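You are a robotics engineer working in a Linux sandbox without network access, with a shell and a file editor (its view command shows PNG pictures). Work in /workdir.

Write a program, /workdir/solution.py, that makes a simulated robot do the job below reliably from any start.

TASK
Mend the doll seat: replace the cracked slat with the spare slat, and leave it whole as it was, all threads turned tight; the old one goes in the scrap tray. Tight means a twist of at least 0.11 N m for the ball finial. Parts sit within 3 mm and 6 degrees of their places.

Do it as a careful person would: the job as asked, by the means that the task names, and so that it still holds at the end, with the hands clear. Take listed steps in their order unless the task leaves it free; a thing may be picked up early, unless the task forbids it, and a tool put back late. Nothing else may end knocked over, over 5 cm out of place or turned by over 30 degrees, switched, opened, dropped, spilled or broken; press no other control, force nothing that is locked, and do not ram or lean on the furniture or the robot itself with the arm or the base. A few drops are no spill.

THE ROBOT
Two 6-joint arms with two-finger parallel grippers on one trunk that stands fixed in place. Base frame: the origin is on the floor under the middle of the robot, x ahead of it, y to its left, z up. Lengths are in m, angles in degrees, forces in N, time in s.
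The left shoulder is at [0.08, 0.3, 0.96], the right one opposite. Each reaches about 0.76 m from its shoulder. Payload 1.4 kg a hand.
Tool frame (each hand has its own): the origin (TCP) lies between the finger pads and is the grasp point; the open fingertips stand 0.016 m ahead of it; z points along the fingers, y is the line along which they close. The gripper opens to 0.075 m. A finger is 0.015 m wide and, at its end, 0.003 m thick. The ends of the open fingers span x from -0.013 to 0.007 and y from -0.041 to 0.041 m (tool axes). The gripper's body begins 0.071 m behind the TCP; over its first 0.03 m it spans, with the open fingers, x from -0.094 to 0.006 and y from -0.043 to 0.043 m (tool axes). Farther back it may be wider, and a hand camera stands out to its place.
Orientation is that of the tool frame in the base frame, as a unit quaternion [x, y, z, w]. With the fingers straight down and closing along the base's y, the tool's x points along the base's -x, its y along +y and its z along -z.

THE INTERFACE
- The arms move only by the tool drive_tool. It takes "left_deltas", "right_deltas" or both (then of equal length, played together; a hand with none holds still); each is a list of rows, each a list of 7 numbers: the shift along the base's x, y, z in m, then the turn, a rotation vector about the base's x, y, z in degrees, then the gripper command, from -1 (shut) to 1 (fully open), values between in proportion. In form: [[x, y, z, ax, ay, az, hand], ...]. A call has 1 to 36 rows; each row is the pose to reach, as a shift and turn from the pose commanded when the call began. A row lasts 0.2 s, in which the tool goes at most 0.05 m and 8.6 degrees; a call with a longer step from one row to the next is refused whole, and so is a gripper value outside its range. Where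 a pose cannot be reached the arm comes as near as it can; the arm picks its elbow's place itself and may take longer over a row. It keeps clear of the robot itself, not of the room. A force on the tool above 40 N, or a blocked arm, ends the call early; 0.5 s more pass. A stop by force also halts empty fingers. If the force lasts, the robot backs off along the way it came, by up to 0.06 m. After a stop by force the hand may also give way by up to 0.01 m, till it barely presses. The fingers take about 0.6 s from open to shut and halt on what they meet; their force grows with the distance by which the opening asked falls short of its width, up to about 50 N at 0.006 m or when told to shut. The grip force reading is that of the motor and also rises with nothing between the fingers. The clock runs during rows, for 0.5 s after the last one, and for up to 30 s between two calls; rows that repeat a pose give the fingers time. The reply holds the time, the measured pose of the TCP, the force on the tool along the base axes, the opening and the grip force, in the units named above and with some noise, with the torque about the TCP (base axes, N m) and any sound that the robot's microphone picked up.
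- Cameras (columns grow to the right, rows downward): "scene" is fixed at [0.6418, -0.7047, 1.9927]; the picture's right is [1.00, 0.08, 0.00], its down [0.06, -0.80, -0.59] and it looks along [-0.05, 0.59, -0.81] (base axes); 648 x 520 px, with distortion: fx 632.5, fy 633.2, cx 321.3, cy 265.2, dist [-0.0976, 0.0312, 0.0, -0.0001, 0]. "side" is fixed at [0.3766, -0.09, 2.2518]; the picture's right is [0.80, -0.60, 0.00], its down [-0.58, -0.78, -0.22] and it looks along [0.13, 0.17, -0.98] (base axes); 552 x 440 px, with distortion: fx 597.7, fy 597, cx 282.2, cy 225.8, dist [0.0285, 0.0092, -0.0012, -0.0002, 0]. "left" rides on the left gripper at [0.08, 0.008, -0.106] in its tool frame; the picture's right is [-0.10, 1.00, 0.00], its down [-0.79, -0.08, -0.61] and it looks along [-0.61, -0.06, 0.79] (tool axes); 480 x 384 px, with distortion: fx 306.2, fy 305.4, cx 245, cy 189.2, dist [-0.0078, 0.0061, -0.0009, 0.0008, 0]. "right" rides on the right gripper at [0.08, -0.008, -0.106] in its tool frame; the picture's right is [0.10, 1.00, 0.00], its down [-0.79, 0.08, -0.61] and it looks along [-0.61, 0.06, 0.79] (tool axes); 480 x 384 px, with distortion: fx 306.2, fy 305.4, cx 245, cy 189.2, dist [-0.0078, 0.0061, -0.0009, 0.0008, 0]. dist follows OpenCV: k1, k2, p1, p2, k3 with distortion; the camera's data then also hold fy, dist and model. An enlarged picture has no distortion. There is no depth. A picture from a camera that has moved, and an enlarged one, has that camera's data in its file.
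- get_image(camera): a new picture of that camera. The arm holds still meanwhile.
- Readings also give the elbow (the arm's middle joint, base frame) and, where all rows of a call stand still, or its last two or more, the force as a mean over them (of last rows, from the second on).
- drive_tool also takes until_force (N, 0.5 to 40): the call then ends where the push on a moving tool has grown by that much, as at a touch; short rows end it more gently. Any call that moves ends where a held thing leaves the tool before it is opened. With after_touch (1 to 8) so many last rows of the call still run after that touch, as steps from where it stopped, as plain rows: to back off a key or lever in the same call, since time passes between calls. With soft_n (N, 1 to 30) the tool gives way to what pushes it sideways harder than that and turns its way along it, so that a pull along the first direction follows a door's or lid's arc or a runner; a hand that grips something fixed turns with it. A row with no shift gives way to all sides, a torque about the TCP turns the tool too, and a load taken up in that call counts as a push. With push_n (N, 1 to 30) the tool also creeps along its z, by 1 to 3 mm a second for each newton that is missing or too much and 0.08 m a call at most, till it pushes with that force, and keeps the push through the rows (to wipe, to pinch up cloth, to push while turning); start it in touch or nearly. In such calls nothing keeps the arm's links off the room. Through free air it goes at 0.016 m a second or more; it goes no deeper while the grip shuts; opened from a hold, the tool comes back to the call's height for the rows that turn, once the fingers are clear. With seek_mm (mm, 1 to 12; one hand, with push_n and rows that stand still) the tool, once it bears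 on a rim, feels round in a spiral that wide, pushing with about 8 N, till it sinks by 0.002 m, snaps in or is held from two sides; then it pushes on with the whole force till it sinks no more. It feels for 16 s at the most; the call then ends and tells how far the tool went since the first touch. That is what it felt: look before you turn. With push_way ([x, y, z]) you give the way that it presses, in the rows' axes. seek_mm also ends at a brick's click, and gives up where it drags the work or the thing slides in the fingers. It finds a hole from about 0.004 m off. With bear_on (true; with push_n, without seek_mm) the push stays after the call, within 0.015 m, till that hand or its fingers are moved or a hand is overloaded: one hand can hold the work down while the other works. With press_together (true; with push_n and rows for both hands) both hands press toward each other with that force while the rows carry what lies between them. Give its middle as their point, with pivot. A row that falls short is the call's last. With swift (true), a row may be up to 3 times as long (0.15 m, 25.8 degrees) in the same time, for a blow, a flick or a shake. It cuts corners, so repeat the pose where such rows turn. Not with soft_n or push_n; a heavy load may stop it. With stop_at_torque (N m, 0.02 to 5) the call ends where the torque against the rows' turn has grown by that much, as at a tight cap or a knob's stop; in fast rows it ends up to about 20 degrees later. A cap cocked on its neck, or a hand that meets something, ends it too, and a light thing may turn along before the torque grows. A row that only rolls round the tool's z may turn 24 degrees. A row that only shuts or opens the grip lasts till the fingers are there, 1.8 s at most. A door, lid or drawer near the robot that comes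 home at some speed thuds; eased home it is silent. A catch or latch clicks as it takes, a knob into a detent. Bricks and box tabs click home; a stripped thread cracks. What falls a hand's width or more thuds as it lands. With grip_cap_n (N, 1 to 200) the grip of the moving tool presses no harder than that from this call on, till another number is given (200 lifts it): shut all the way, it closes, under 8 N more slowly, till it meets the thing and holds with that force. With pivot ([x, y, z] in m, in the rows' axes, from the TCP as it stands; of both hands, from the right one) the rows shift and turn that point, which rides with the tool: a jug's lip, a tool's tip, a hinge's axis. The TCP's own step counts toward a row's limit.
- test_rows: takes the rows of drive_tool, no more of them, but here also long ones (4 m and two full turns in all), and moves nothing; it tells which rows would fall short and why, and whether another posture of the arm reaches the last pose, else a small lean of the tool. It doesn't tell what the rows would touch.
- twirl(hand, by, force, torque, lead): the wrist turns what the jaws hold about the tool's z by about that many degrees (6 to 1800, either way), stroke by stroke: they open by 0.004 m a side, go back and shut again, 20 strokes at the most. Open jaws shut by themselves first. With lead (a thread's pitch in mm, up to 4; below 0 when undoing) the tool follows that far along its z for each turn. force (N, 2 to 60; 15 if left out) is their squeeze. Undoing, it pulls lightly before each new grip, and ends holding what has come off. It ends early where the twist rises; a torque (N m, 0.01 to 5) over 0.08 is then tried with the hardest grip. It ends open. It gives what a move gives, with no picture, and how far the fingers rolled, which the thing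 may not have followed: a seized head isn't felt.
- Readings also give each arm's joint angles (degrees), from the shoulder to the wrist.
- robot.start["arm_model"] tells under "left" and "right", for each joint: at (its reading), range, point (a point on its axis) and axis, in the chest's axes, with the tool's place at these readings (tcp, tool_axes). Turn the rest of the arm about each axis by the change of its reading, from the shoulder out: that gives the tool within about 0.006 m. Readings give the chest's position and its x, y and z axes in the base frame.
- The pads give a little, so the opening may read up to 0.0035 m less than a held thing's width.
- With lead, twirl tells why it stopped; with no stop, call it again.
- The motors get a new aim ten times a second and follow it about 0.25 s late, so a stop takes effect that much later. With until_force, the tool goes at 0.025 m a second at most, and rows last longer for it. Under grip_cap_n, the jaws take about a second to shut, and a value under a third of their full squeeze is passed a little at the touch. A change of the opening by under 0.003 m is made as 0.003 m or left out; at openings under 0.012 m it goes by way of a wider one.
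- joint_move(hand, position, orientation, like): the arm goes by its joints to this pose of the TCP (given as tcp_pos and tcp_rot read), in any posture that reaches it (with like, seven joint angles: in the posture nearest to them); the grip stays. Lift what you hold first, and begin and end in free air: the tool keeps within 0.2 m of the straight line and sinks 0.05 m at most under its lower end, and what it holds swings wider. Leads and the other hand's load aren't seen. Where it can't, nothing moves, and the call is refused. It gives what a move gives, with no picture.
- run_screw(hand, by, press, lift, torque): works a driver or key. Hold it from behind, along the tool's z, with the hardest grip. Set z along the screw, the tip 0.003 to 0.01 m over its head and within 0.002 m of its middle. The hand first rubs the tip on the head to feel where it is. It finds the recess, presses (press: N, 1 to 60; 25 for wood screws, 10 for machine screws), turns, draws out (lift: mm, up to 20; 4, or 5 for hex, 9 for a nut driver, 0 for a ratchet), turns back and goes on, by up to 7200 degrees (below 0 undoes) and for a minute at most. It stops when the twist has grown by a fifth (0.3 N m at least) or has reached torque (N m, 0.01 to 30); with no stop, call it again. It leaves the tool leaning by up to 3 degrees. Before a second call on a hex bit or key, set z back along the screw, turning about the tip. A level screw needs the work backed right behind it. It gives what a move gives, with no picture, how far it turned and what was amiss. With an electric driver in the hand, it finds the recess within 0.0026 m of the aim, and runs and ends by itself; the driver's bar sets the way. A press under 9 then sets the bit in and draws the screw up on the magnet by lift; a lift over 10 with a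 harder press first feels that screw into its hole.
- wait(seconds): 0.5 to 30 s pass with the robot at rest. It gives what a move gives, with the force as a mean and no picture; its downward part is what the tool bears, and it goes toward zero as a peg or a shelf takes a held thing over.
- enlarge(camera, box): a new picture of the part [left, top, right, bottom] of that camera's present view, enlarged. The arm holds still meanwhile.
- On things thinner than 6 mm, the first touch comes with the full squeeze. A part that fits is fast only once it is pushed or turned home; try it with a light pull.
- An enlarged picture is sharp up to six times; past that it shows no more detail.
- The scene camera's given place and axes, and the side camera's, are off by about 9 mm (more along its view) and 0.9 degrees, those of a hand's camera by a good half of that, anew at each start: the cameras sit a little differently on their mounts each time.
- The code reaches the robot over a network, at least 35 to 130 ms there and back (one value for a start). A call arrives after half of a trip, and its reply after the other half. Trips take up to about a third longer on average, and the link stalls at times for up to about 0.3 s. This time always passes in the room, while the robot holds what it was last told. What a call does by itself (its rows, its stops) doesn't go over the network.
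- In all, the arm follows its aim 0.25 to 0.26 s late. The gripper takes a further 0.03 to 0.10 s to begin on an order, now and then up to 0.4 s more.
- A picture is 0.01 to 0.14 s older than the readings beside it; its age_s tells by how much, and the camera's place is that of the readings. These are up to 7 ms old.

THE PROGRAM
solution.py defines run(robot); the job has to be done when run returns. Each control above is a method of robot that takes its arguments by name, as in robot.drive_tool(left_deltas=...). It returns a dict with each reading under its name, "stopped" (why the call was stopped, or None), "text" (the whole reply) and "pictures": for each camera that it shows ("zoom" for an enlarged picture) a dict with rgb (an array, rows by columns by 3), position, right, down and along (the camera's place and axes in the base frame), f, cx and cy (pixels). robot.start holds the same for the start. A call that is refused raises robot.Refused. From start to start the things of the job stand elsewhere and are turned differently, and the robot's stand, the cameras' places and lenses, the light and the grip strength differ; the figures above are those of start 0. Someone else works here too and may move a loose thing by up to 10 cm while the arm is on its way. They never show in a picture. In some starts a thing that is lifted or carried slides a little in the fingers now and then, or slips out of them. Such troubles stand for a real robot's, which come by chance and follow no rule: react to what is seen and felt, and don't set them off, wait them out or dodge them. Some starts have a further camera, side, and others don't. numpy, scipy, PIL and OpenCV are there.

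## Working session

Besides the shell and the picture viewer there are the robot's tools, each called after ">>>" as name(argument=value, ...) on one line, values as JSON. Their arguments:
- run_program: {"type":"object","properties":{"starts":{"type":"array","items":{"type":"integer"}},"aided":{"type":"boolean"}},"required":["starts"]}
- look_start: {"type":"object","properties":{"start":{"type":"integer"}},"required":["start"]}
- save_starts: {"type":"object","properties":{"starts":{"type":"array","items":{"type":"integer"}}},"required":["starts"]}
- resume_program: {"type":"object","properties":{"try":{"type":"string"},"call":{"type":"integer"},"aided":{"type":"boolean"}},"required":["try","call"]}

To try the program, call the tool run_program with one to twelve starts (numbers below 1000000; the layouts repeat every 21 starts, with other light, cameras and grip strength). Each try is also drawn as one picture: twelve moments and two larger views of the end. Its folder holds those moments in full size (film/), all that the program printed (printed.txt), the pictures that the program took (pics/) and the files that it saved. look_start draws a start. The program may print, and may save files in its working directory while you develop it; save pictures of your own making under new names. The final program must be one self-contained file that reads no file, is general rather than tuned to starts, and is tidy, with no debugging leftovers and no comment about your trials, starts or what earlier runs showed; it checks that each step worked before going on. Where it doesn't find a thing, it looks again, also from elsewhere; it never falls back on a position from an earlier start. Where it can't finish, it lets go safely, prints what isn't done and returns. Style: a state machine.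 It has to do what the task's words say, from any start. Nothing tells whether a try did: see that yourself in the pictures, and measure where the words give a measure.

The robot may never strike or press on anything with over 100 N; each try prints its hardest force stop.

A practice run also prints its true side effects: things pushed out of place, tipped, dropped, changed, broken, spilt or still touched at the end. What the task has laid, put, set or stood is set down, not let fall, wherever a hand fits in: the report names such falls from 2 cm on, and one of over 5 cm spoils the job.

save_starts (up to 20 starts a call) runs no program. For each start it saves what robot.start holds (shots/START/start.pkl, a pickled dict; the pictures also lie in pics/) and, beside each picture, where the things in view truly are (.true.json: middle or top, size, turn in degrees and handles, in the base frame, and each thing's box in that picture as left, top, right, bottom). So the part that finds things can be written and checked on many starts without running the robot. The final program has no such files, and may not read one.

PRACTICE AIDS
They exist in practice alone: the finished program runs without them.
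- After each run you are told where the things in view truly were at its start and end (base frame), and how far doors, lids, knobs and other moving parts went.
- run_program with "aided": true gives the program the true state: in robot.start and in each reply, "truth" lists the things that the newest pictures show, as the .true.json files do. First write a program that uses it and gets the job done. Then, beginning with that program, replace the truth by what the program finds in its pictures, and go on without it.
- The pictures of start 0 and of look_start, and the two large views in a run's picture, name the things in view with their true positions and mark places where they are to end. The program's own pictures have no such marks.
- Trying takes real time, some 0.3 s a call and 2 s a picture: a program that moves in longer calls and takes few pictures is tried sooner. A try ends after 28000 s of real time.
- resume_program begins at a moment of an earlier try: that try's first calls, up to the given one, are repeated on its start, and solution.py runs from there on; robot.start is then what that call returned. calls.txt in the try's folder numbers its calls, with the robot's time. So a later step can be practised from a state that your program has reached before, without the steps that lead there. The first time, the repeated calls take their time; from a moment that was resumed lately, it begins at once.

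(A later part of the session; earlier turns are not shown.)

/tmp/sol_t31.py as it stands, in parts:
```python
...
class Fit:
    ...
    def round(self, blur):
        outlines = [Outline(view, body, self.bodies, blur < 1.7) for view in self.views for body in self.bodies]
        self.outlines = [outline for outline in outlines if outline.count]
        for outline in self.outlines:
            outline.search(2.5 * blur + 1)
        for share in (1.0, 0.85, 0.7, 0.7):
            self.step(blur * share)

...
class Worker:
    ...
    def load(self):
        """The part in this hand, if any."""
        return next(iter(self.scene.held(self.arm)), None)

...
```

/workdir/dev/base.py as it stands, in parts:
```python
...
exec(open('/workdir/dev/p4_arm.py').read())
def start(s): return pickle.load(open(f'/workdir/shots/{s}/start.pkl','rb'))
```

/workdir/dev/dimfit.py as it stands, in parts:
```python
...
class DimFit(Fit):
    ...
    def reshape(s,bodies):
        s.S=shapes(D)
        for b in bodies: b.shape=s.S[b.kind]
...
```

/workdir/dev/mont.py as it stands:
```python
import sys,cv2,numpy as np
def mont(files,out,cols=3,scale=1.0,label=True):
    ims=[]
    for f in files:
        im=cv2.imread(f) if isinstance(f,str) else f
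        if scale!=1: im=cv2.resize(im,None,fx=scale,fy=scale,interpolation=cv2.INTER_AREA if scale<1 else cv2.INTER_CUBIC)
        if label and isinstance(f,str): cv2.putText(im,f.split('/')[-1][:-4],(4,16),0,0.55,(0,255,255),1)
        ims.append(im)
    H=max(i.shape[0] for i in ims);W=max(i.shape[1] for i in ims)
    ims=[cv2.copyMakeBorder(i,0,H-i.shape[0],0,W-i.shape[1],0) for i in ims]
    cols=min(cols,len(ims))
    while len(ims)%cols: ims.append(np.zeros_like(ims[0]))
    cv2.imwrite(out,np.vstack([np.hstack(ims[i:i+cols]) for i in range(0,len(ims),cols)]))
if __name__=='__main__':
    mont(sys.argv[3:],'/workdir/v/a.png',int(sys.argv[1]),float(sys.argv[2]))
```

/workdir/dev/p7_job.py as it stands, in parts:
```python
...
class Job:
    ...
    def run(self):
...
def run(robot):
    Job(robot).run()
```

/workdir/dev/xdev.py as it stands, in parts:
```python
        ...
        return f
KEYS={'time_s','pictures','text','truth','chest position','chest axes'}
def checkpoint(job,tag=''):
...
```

```bash
cd /workdir/dev; cat > fm2.py <<'E'
import sys,cv2;sys.path.insert(0,'/workdir/dev')
from mont import mont
ims=[]
for a in sys.argv[2:]:
    if '_' in a: run=a;continue
    i=cv2.imread(f'/workdir/runs/{run}/f{int(a):04d}.jpg')[:,:480].copy();cv2.putText(i,run[4:]+' '+a,(4,16),0,.55,(0,255,255),1);ims.append(i)
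mont(ims,'/workdir/v/a.png',int(sys.argv[1]))
E
python3 fm2.py 4 053_start10 450 455 491 524 574 1085 053_start11 1027 1035 1042 1046 1152 1154;  awk '/park top rail/,/remove top slat/' ../runs/053_start10/log.txt | cut -c1-170
```

```text
## cp 445 park top rail t=815.9
816 place [ 40. 245.   0.   0.   0.   0.]
      look#450 [-4.4 -1.1  0.3 -4.8  0.2 -4.1] seat [444.  88.] -69 seat:70/83 stand:65/68 tray:22/28 toprai:92/93 rightf:13/15 leftfi:5/15 spares:4/4
      look#452 [-4.3 -1.   0.5 -5.4  0.3 -3.9] seat [445.  86.] -69 seat:19/20 stand:91/96 toprai:85/92 rightf:29/29
      look#455 [-4.3 -1.1  0.5 -5.5  0.2 -3.9] seat [445.  85.] -69 seat:19/20 stand:93/95 toprai:352/392 rightf:29/29 leftfi:6/8
      look#457 [-4.3 -1.1  0.5 -5.5  0.3 -4. ] seat [445.  85.] -69 seat:13/14 stand:73/73 toprai:85/92 rightf:20/20
830 align [-11.   -10.49 -12.41  -1.92   2.38   0.24]
      look#459 [-4.4 -1.2  0.4 -5.7  0.3 -4. ] seat [445.  85.] -69 seat:12/13 stand:76/77 toprai:83/90 rightf:19/20
832 align [ -9.68  -9.11 -11.84  -1.04   3.05  -0.66]
      look#461 [-4.3 -1.2  0.4 -5.7  0.4 -4. ] seat [445.  85.] -69 seat:13/14 stand:76/76 toprai:83/90 rightf:21/22
834 align [-10.77  -8.08 -11.56  -1.03   3.1   -0.37]
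      look#463 [-4.4 -1.2  0.3 -5.7  0.2 -4. ] seat [445.  85.] -69 seat:13/14 stand:77/78 toprai:83/91 rightf:20/21
836 align [-10.36  -8.33 -11.77  -0.85   2.95  -0.37]
      look#465 [-4.4 -1.2  0.3 -5.7  0.2 -3.9] seat [445.  85.] -69 seat:15/16 stand:76/76 toprai:85/92 rightf:18/20
838 align [-13.79  -3.42 -11.53  -0.73   3.49   0.3 ]
      look#467 [-4.4 -1.2  0.3 -5.7  0.2 -3.9] seat [446.  85.] -69 seat:13/14 stand:75/76 toprai:87/92 rightf:21/22
840 align [-12.87  -5.3  -11.95  -0.75   2.84   0.44]
      look#469 [-4.4 -1.2  0.3 -5.7  0.2 -3.9] seat [446.  85.] -69 seat:14/14 stand:76/77 toprai:89/93 rightf:18/19
842 align [-11.09  -3.49 -11.1    0.31   3.86  -0.52]
      look#471 [-4.4 -1.2  0.3 -5.7  0.2 -4. ] seat [446.  84.] -69 seat:11/12 stand:75/76 toprai:90/93 rightf:19/20
844 align [-13.39  -3.82 -11.3   -0.37   2.88   0.35]
      look#473 [-4.4 -1.2  0.4 -5.7  0.2 -4. ] seat [446.  84.] -68 seat:12/12 stand:77/77 toprai:89/93 rightf:18/20
846 align [-12.71  -3.48 -11.31  -0.22   3.37  -0.47]
      look#475 [-4.4 -1.2  0.3 -5.8  0.1 -3.9] seat [446.  84.] -68 seat:13/13 stand:78/78 toprai:90/93 rightf:18/19
848 align [-14.93  -0.01 -10.94  -0.16   3.35   0.22]
      look#477 [-4.4 -1.2  0.3 -5.8  0.2 -4. ] seat [446.  84.] -69 seat:12/12 stand:78/78 toprai:90/93 rightf:21/22
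850 align [-14.6   -0.77 -10.89  -0.2    3.3    0.71]
      look#479 [-4.4 -1.2  0.3 -5.7  0.1 -4. ] seat [446.  84.] -68 seat:13/13 stand:78/78 toprai:86/92 rightf:18/20
852 align [-14.17  -0.4  -10.63   0.02   3.19   0.08]
      look#481 [-4.4 -1.2  0.3 -5.8  0.1 -4. ] seat [446.  84.] -68 seat:12/12 stand:77/77 toprai:88/92 rightf:20/22
854 align [-14.01  -0.96 -10.85  -0.08   3.32   0.37]
      look#483 [-4.4 -1.2  0.3 -5.7  0.1 -4. ] seat [446.  84.] -68 seat:12/12 stand:76/77 toprai:91/92 rightf:20/21
857 align [-13.97  -0.83 -10.65  -0.16   3.47   0.42]
      look#485 [-4.4 -1.2  0.3 -5.7  0.1 -3.9] seat [446.  84.] -68 seat:12/12 stand:77/77 toprai:87/92 rightf:21/22
860 sink 1.2 of 12.8
      look#488 [-4.4 -1.1  0.5 -5.5  0.3 -3.8] seat [446.  84.] -68 seat:14/14 stand:78/78 toprai:89/94 rightf:20/22
862 down [21.18  6.18 28.53 -0.53 -2.89  0.21]
      truth ('top rai', 453, 548, 766, -48.0, 3)
      look#491 [-4.4 -0.1  0.1 -5.8  0.  -4.2] seat [447.  88.] -69 seat:19/22 stand:2/72 toprai:106/124 rightf:10/22 leftfi:5/20
## cp 491 remove top slat t=865.0
```

View /workdir/v/a.png

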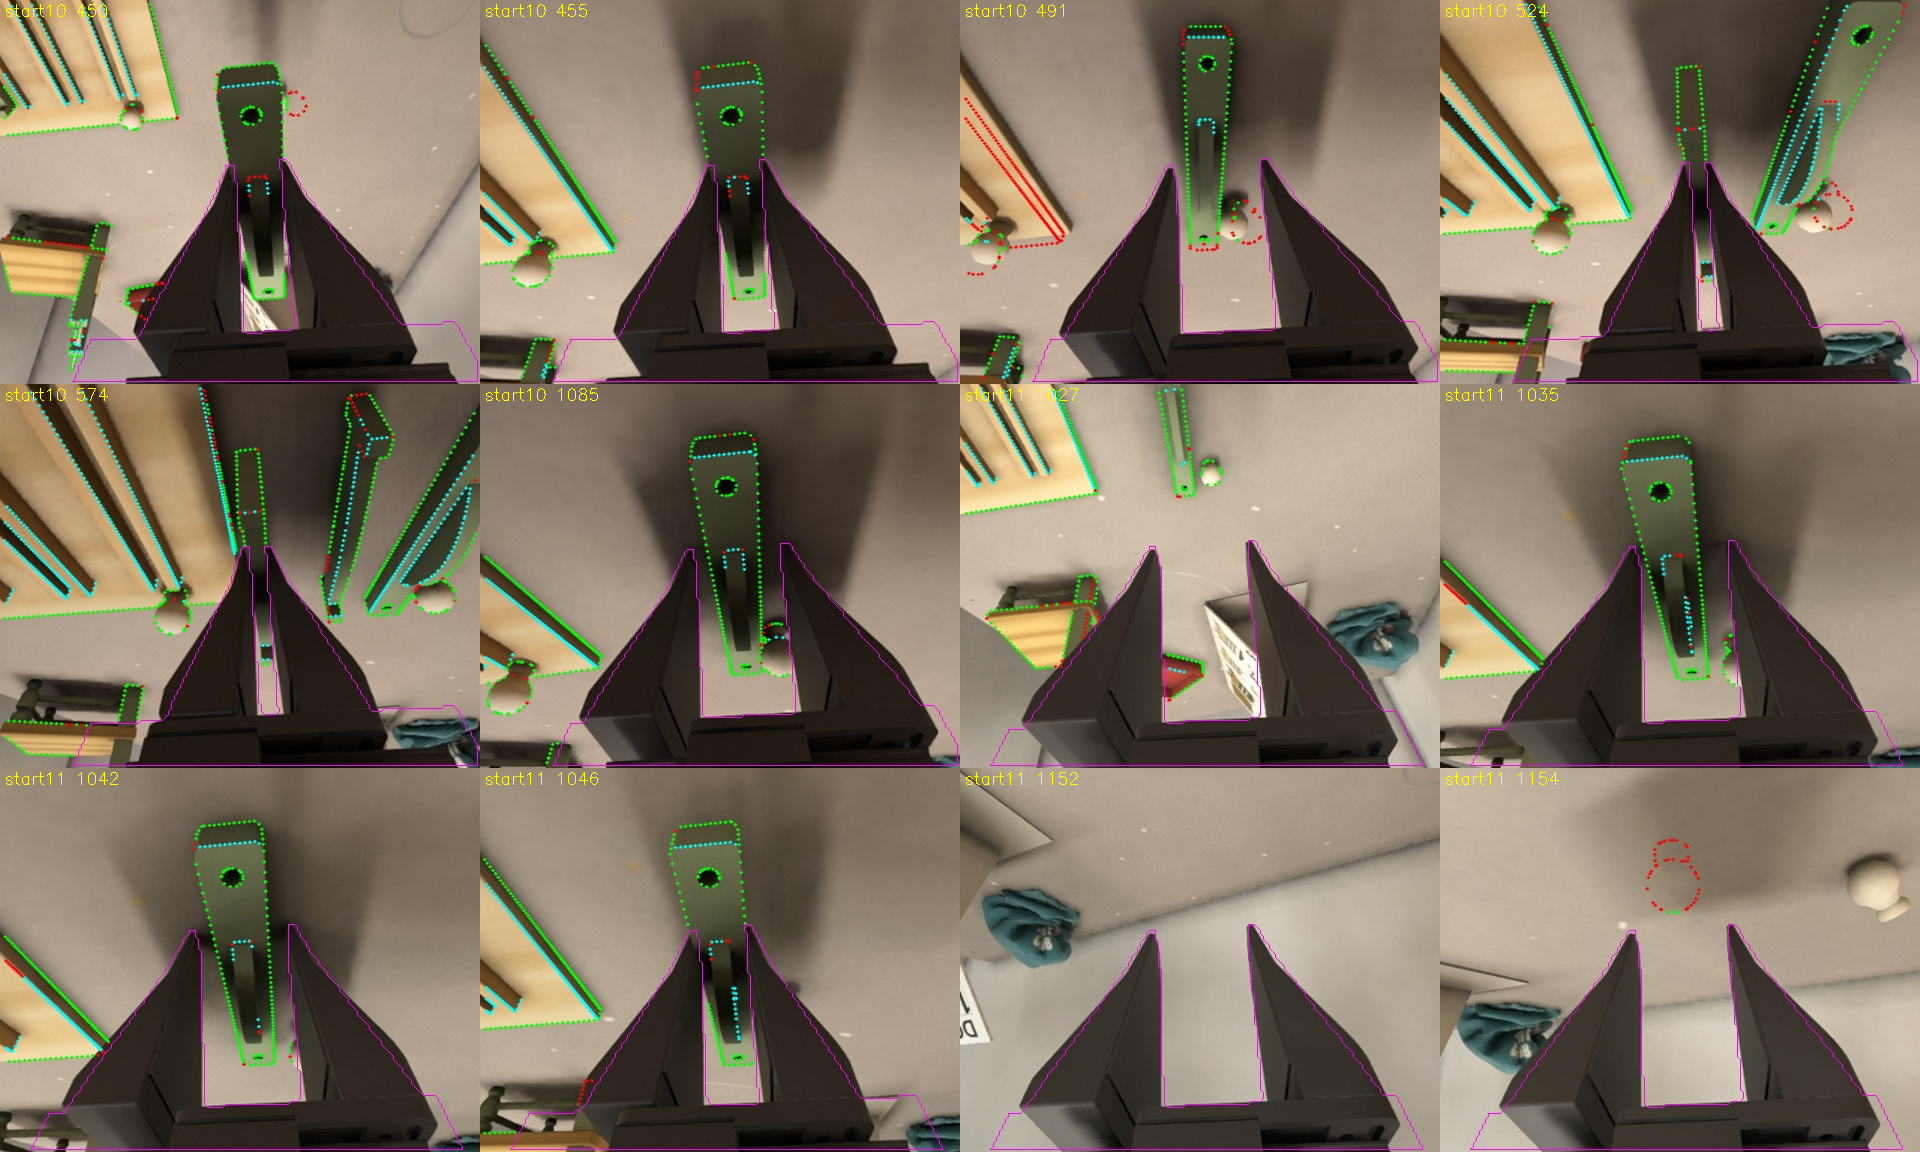

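```bash
cd /workdir; grep -h -A3 "cp .* inspect" runs/053_*/log.txt | grep -v -E "^--|^##" | sed -E 's/\[[^]]*\] seat \[[^]]*\] -?[0-9]+//; s/np.float64//g' | cut -c1-200 | awk 'NR%3!=1'; ls shots | head -30 | tr '\n' ' '; python3 - <<'E'
import json,glob,numpy as np
for s in range(21):
    T={}
    for f in glob.glob(f'/workdir/shots/{s}/**/*.true.json',recursive=True):
        d=json.load(open(f))
        for t in (d if isinstance(d,list) else d.get('things',[])): T[t['name']]=t
    if s==0: print(list(T))
    if 'slat stand' not in T: continue
    st=T['slat stand'];c=np.array(st['centre'][:2]);a=np.radians(st['yaw']);R=np.array([[np.cos(a),np.sin(a)],[-np.sin(a),np.cos(a)]])
    print(s,(c*1e3).round(),st['yaw'],'shoulder',(R@(np.array([.08,.3])-c)*1e3).round(),[(k[:9],(R@(np.array(t['centre'][:2])-c)*1e3).round().astype(int).tolist()) for k,t in T.items() if 'centre' in t and any(w in k for w in('frame','tray','card','sheet'))])
E
```

```text
      look#1515  seat:162/163 stand:29/29 tray:72/72 middle:171/171 topsla:91/91 toprai:71/75 rightf:36/39 leftfi:30/37 spares:166/166
2282 inspect [('middle slat', (-0.15)), ('top slat', (1.35)), ('top rail', (1.03)), ('right finial', (2.25)), ('left finial', (2.1)), ('spare slat', (-0.16))]
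      look#1400  seat:178/179 tray:74/77 middle:168/168 topsla:88/88 toprai:82/82 rightf:36/43 leftfi:29/33 spares:172/173
2077 inspect [('middle slat', (-1.52)), ('top slat', (1.02)), ('top rail', (1.25)), ('right finial', (1.87)), ('left finial', (1.73)), ('spare slat', (0.87))]
      look#1288  seat:266/279 stand:10/10 tray:34/39 middle:175/175 topsla:90/90 toprai:74/76 rightf:30/32 leftfi:35/38 spares:176/179
1993 inspect [('middle slat', (-0.3)), ('top slat', (0.98)), ('top rail', (1.3)), ('right finial', (1.63)), ('left finial', (1.82)), ('spare slat', (0.58))]
      look#1520  seat:299/315 stand:23/24 tray:65/67 middle:171/171 topsla:88/88 toprai:69/79 rightf:25/26 leftfi:34/39 spares:173/173
2231 inspect [('middle slat', (0.16)), ('top slat', (1.18)), ('top rail', (1.14)), ('right finial', (1.2)), ('left finial', (1.48)), ('spare slat', (0.48))]
      look#1470  seat:273/292 tray:46/51 middle:180/180 topsla:93/93 toprai:55/57 rightf:19/20 leftfi:34/37 spares:176/178
2219 inspect [('middle slat', (-0.49)), ('top slat', (0.49)), ('top rail', (1.04)), ('right finial', (1.18)), ('left finial', (1.17)), ('spare slat', (-0.17))]
      look#1345  seat:143/143 stand:33/33 tray:55/58 middle:180/180 topsla:90/90 toprai:73/73 rightf:41/44 leftfi:7/7 spares:175/175
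2035 inspect [('middle slat', (0.07)), ('top slat', (0.18)), ('top rail', (0.46)), ('right finial', (1.33)), ('left finial', (0.71)), ('spare slat', (-0.37))]
      look#1410  seat:286/299 stand:3/3 tray:91/93 middle:170/170 topsla:91/91 toprai:68/69 rightf:30/33 leftfi:42/43 spares:176/177
2262 inspect [('middle slat', (-1.47)), ('top slat', (0.71)), ('top rail', (1.24)), ('right finial', (1.27)), ('left finial', (1.47)), ('spare slat', (0.17))]
      look#1394  seat:281/303 stand:15/15 tray:51/63 middle:173/174 topsla:94/94 toprai:72/76 rightf:39/41 leftfi:16/17 spares:173/174
2085 inspect [('middle slat', (-0.16)), ('top slat', (0.65)), ('top rail', (0.69)), ('right finial', (1.09)), ('left finial', (1.5)), ('spare slat', (-0.54))]
0 1 10 11 12 13 14 15 16 17 18 19 2 20 21 22 23 24 25 26 27 28 29 3 30 31 32 33 34 35 ['doll seat frame', 'spare slat', 'back slat', 'top rail', 'ball finial', 'cracked slat', 'scrap', 'slat stand', 'scrap tray']
0 [230. 358.] -63.0 shoulder [ -16. -160.] [('doll seat', [248, 187]), ('scrap tra', [608, 198])]
1 [249. 296.] -38.0 shoulder [-136. -101.] [('doll seat', [288, -70]), ('scrap tra', [598, -111])]
2 [280. 440.] -53.0 shoulder [  -9. -244.] [('doll seat', [333, 25]), ('scrap tra', [622, 42])]
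3 [311. 312.] -40.0 shoulder [-169. -158.] [('doll seat', [247, -84]), ('scrap tra', [640, -100])]
4 [216. 311.] -37.0 shoulder [-102.  -91.] [('doll seat', [322, -49]), ('scrap tra', [596, -93])]
5 [233. 332.] -54.0 shoulder [ -64. -143.] [('doll seat', [288, -21]), ('scrap tra', [559, 49])]
6 [262. 455.] -61.0 shoulder [  47. -234.] [('doll seat', [351, 59]), ('scrap tra', [631, 124])]
7 [218. 362.] -53.0 shoulder [ -34. -148.] [('doll seat', [363, 10]), ('scrap tra', [623, 66])]
8 [239. 339.] -47.0 shoulder [ -80. -143.] [('doll seat', [306, -105]), ('scrap tra', [583, -48])]
9 [212. 304.] -32.0 shoulder [-110.  -73.] [('doll seat', [297, -113]), ('scrap tra', [590, -171])]
10 [224. 406.] -48.0 shoulder [ -18. -178.] [('doll seat', [355, -92]), ('scrap tra', [647, 19])]
11 [233. 398.] -54.0 shoulder [ -11. -181.] [('doll seat', [327, 13]), ('scrap tra', [604, 94])]
12 [336. 427.] -58.0 shoulder [ -28. -284.] [('doll seat', [323, -60])]
13 [236. 323.] -60.0 shoulder [ -58. -147.] [('doll seat', [255, 55]), ('scrap tra', [608, 106])]
14 [296. 381.] -61.0 shoulder [ -34. -228.] [('doll seat', [297, -5]), ('scrap tra', [616, 110])]
15 [298. 304.] -52.0 shoulder [-131. -174.] [('doll seat', [259, 35]), ('scrap tra', [652, 77])]
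16 [238. 322.] -38.0 shoulder [-111. -115.] [('doll seat', [288, -58]), ('scrap tra', [661, -80])]
17 [231. 474.] -46.0 shoulder [  20. -229.] [('doll seat', [285, 54]), ('scrap tra', [624, -15])]
18 [222. 305.] -48.0 shoulder [ -91. -109.] [('doll seat', [275, -25]), ('scrap tra', [554, -10])]
19 [243. 457.] -63.0 shoulder [  66. -217.] [('doll seat', [254, 173]), ('scrap tra', [579, 117])]
20 [337. 383.] -49.0 shoulder [-106. -248.] [('doll seat', [271, -99]), ('scrap tra', [582, -20])]
```

```bash
cd /workdir/dev; cat > t47.py <<'E'
import json,glob,pickle,sys,numpy as np,cv2
from mont import mont
ims=[]
for s in range(21):
    T={}
    for f in glob.glob(f'/workdir/shots/{s}/**/*.true.json',recursive=True):
        d=json.load(open(f))
        for t in (d if isinstance(d,list) else d.get('things',[])): T[t['name']]=t
    st=T['slat stand'];c=np.array(st['centre'][:2]);a=np.radians(st['yaw']);R=np.array([[np.cos(a),-np.sin(a)],[np.sin(a),np.cos(a)]])
    p=pickle.load(open(f'/workdir/shots/{s}/start.pkl','rb'))['pictures']['scene']
    g=np.stack(np.meshgrid(np.arange(-.35,.8,.003),np.arange(.65,-.3,-.003)),-1)
    W=np.dstack([g@R.T+c,np.full(g.shape[:2],.72)])-p['position']
    L=W@np.array([p['right'],p['down'],p['along']]).T
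    uv=cv2.projectPoints(L.reshape(-1,3),np.zeros(3),np.zeros(3),np.array([[p['f'],0,p['cx']],[0,p.get('fy',p['f']),p['cy']],[0,0,1]]),np.array(p.get('dist',[0]*5),float))[0].reshape(g.shape).astype(np.float32)
    im=cv2.remap(np.array(p['rgb'])[...,::-1].copy(),uv,None,cv2.INTER_LINEAR)
    P=lambda x,y:(int((x+.35)/.003),int((.65-y)/.003))
    for x in(-.04,.03,.1,.17): cv2.circle(im,P(x,.315),4,(0,0,255),1)
    for y in(.245,.2,.16): cv2.line(im,P(-.043,y),P(.123,y),(255,0,0),1)
    cv2.putText(im,str(s),(4,16),0,.55,(0,255,255),1);ims.append(im)
mont(ims,'/workdir/v/a.png',5)
E
python3 t47.py
```

```text
(no output)
```

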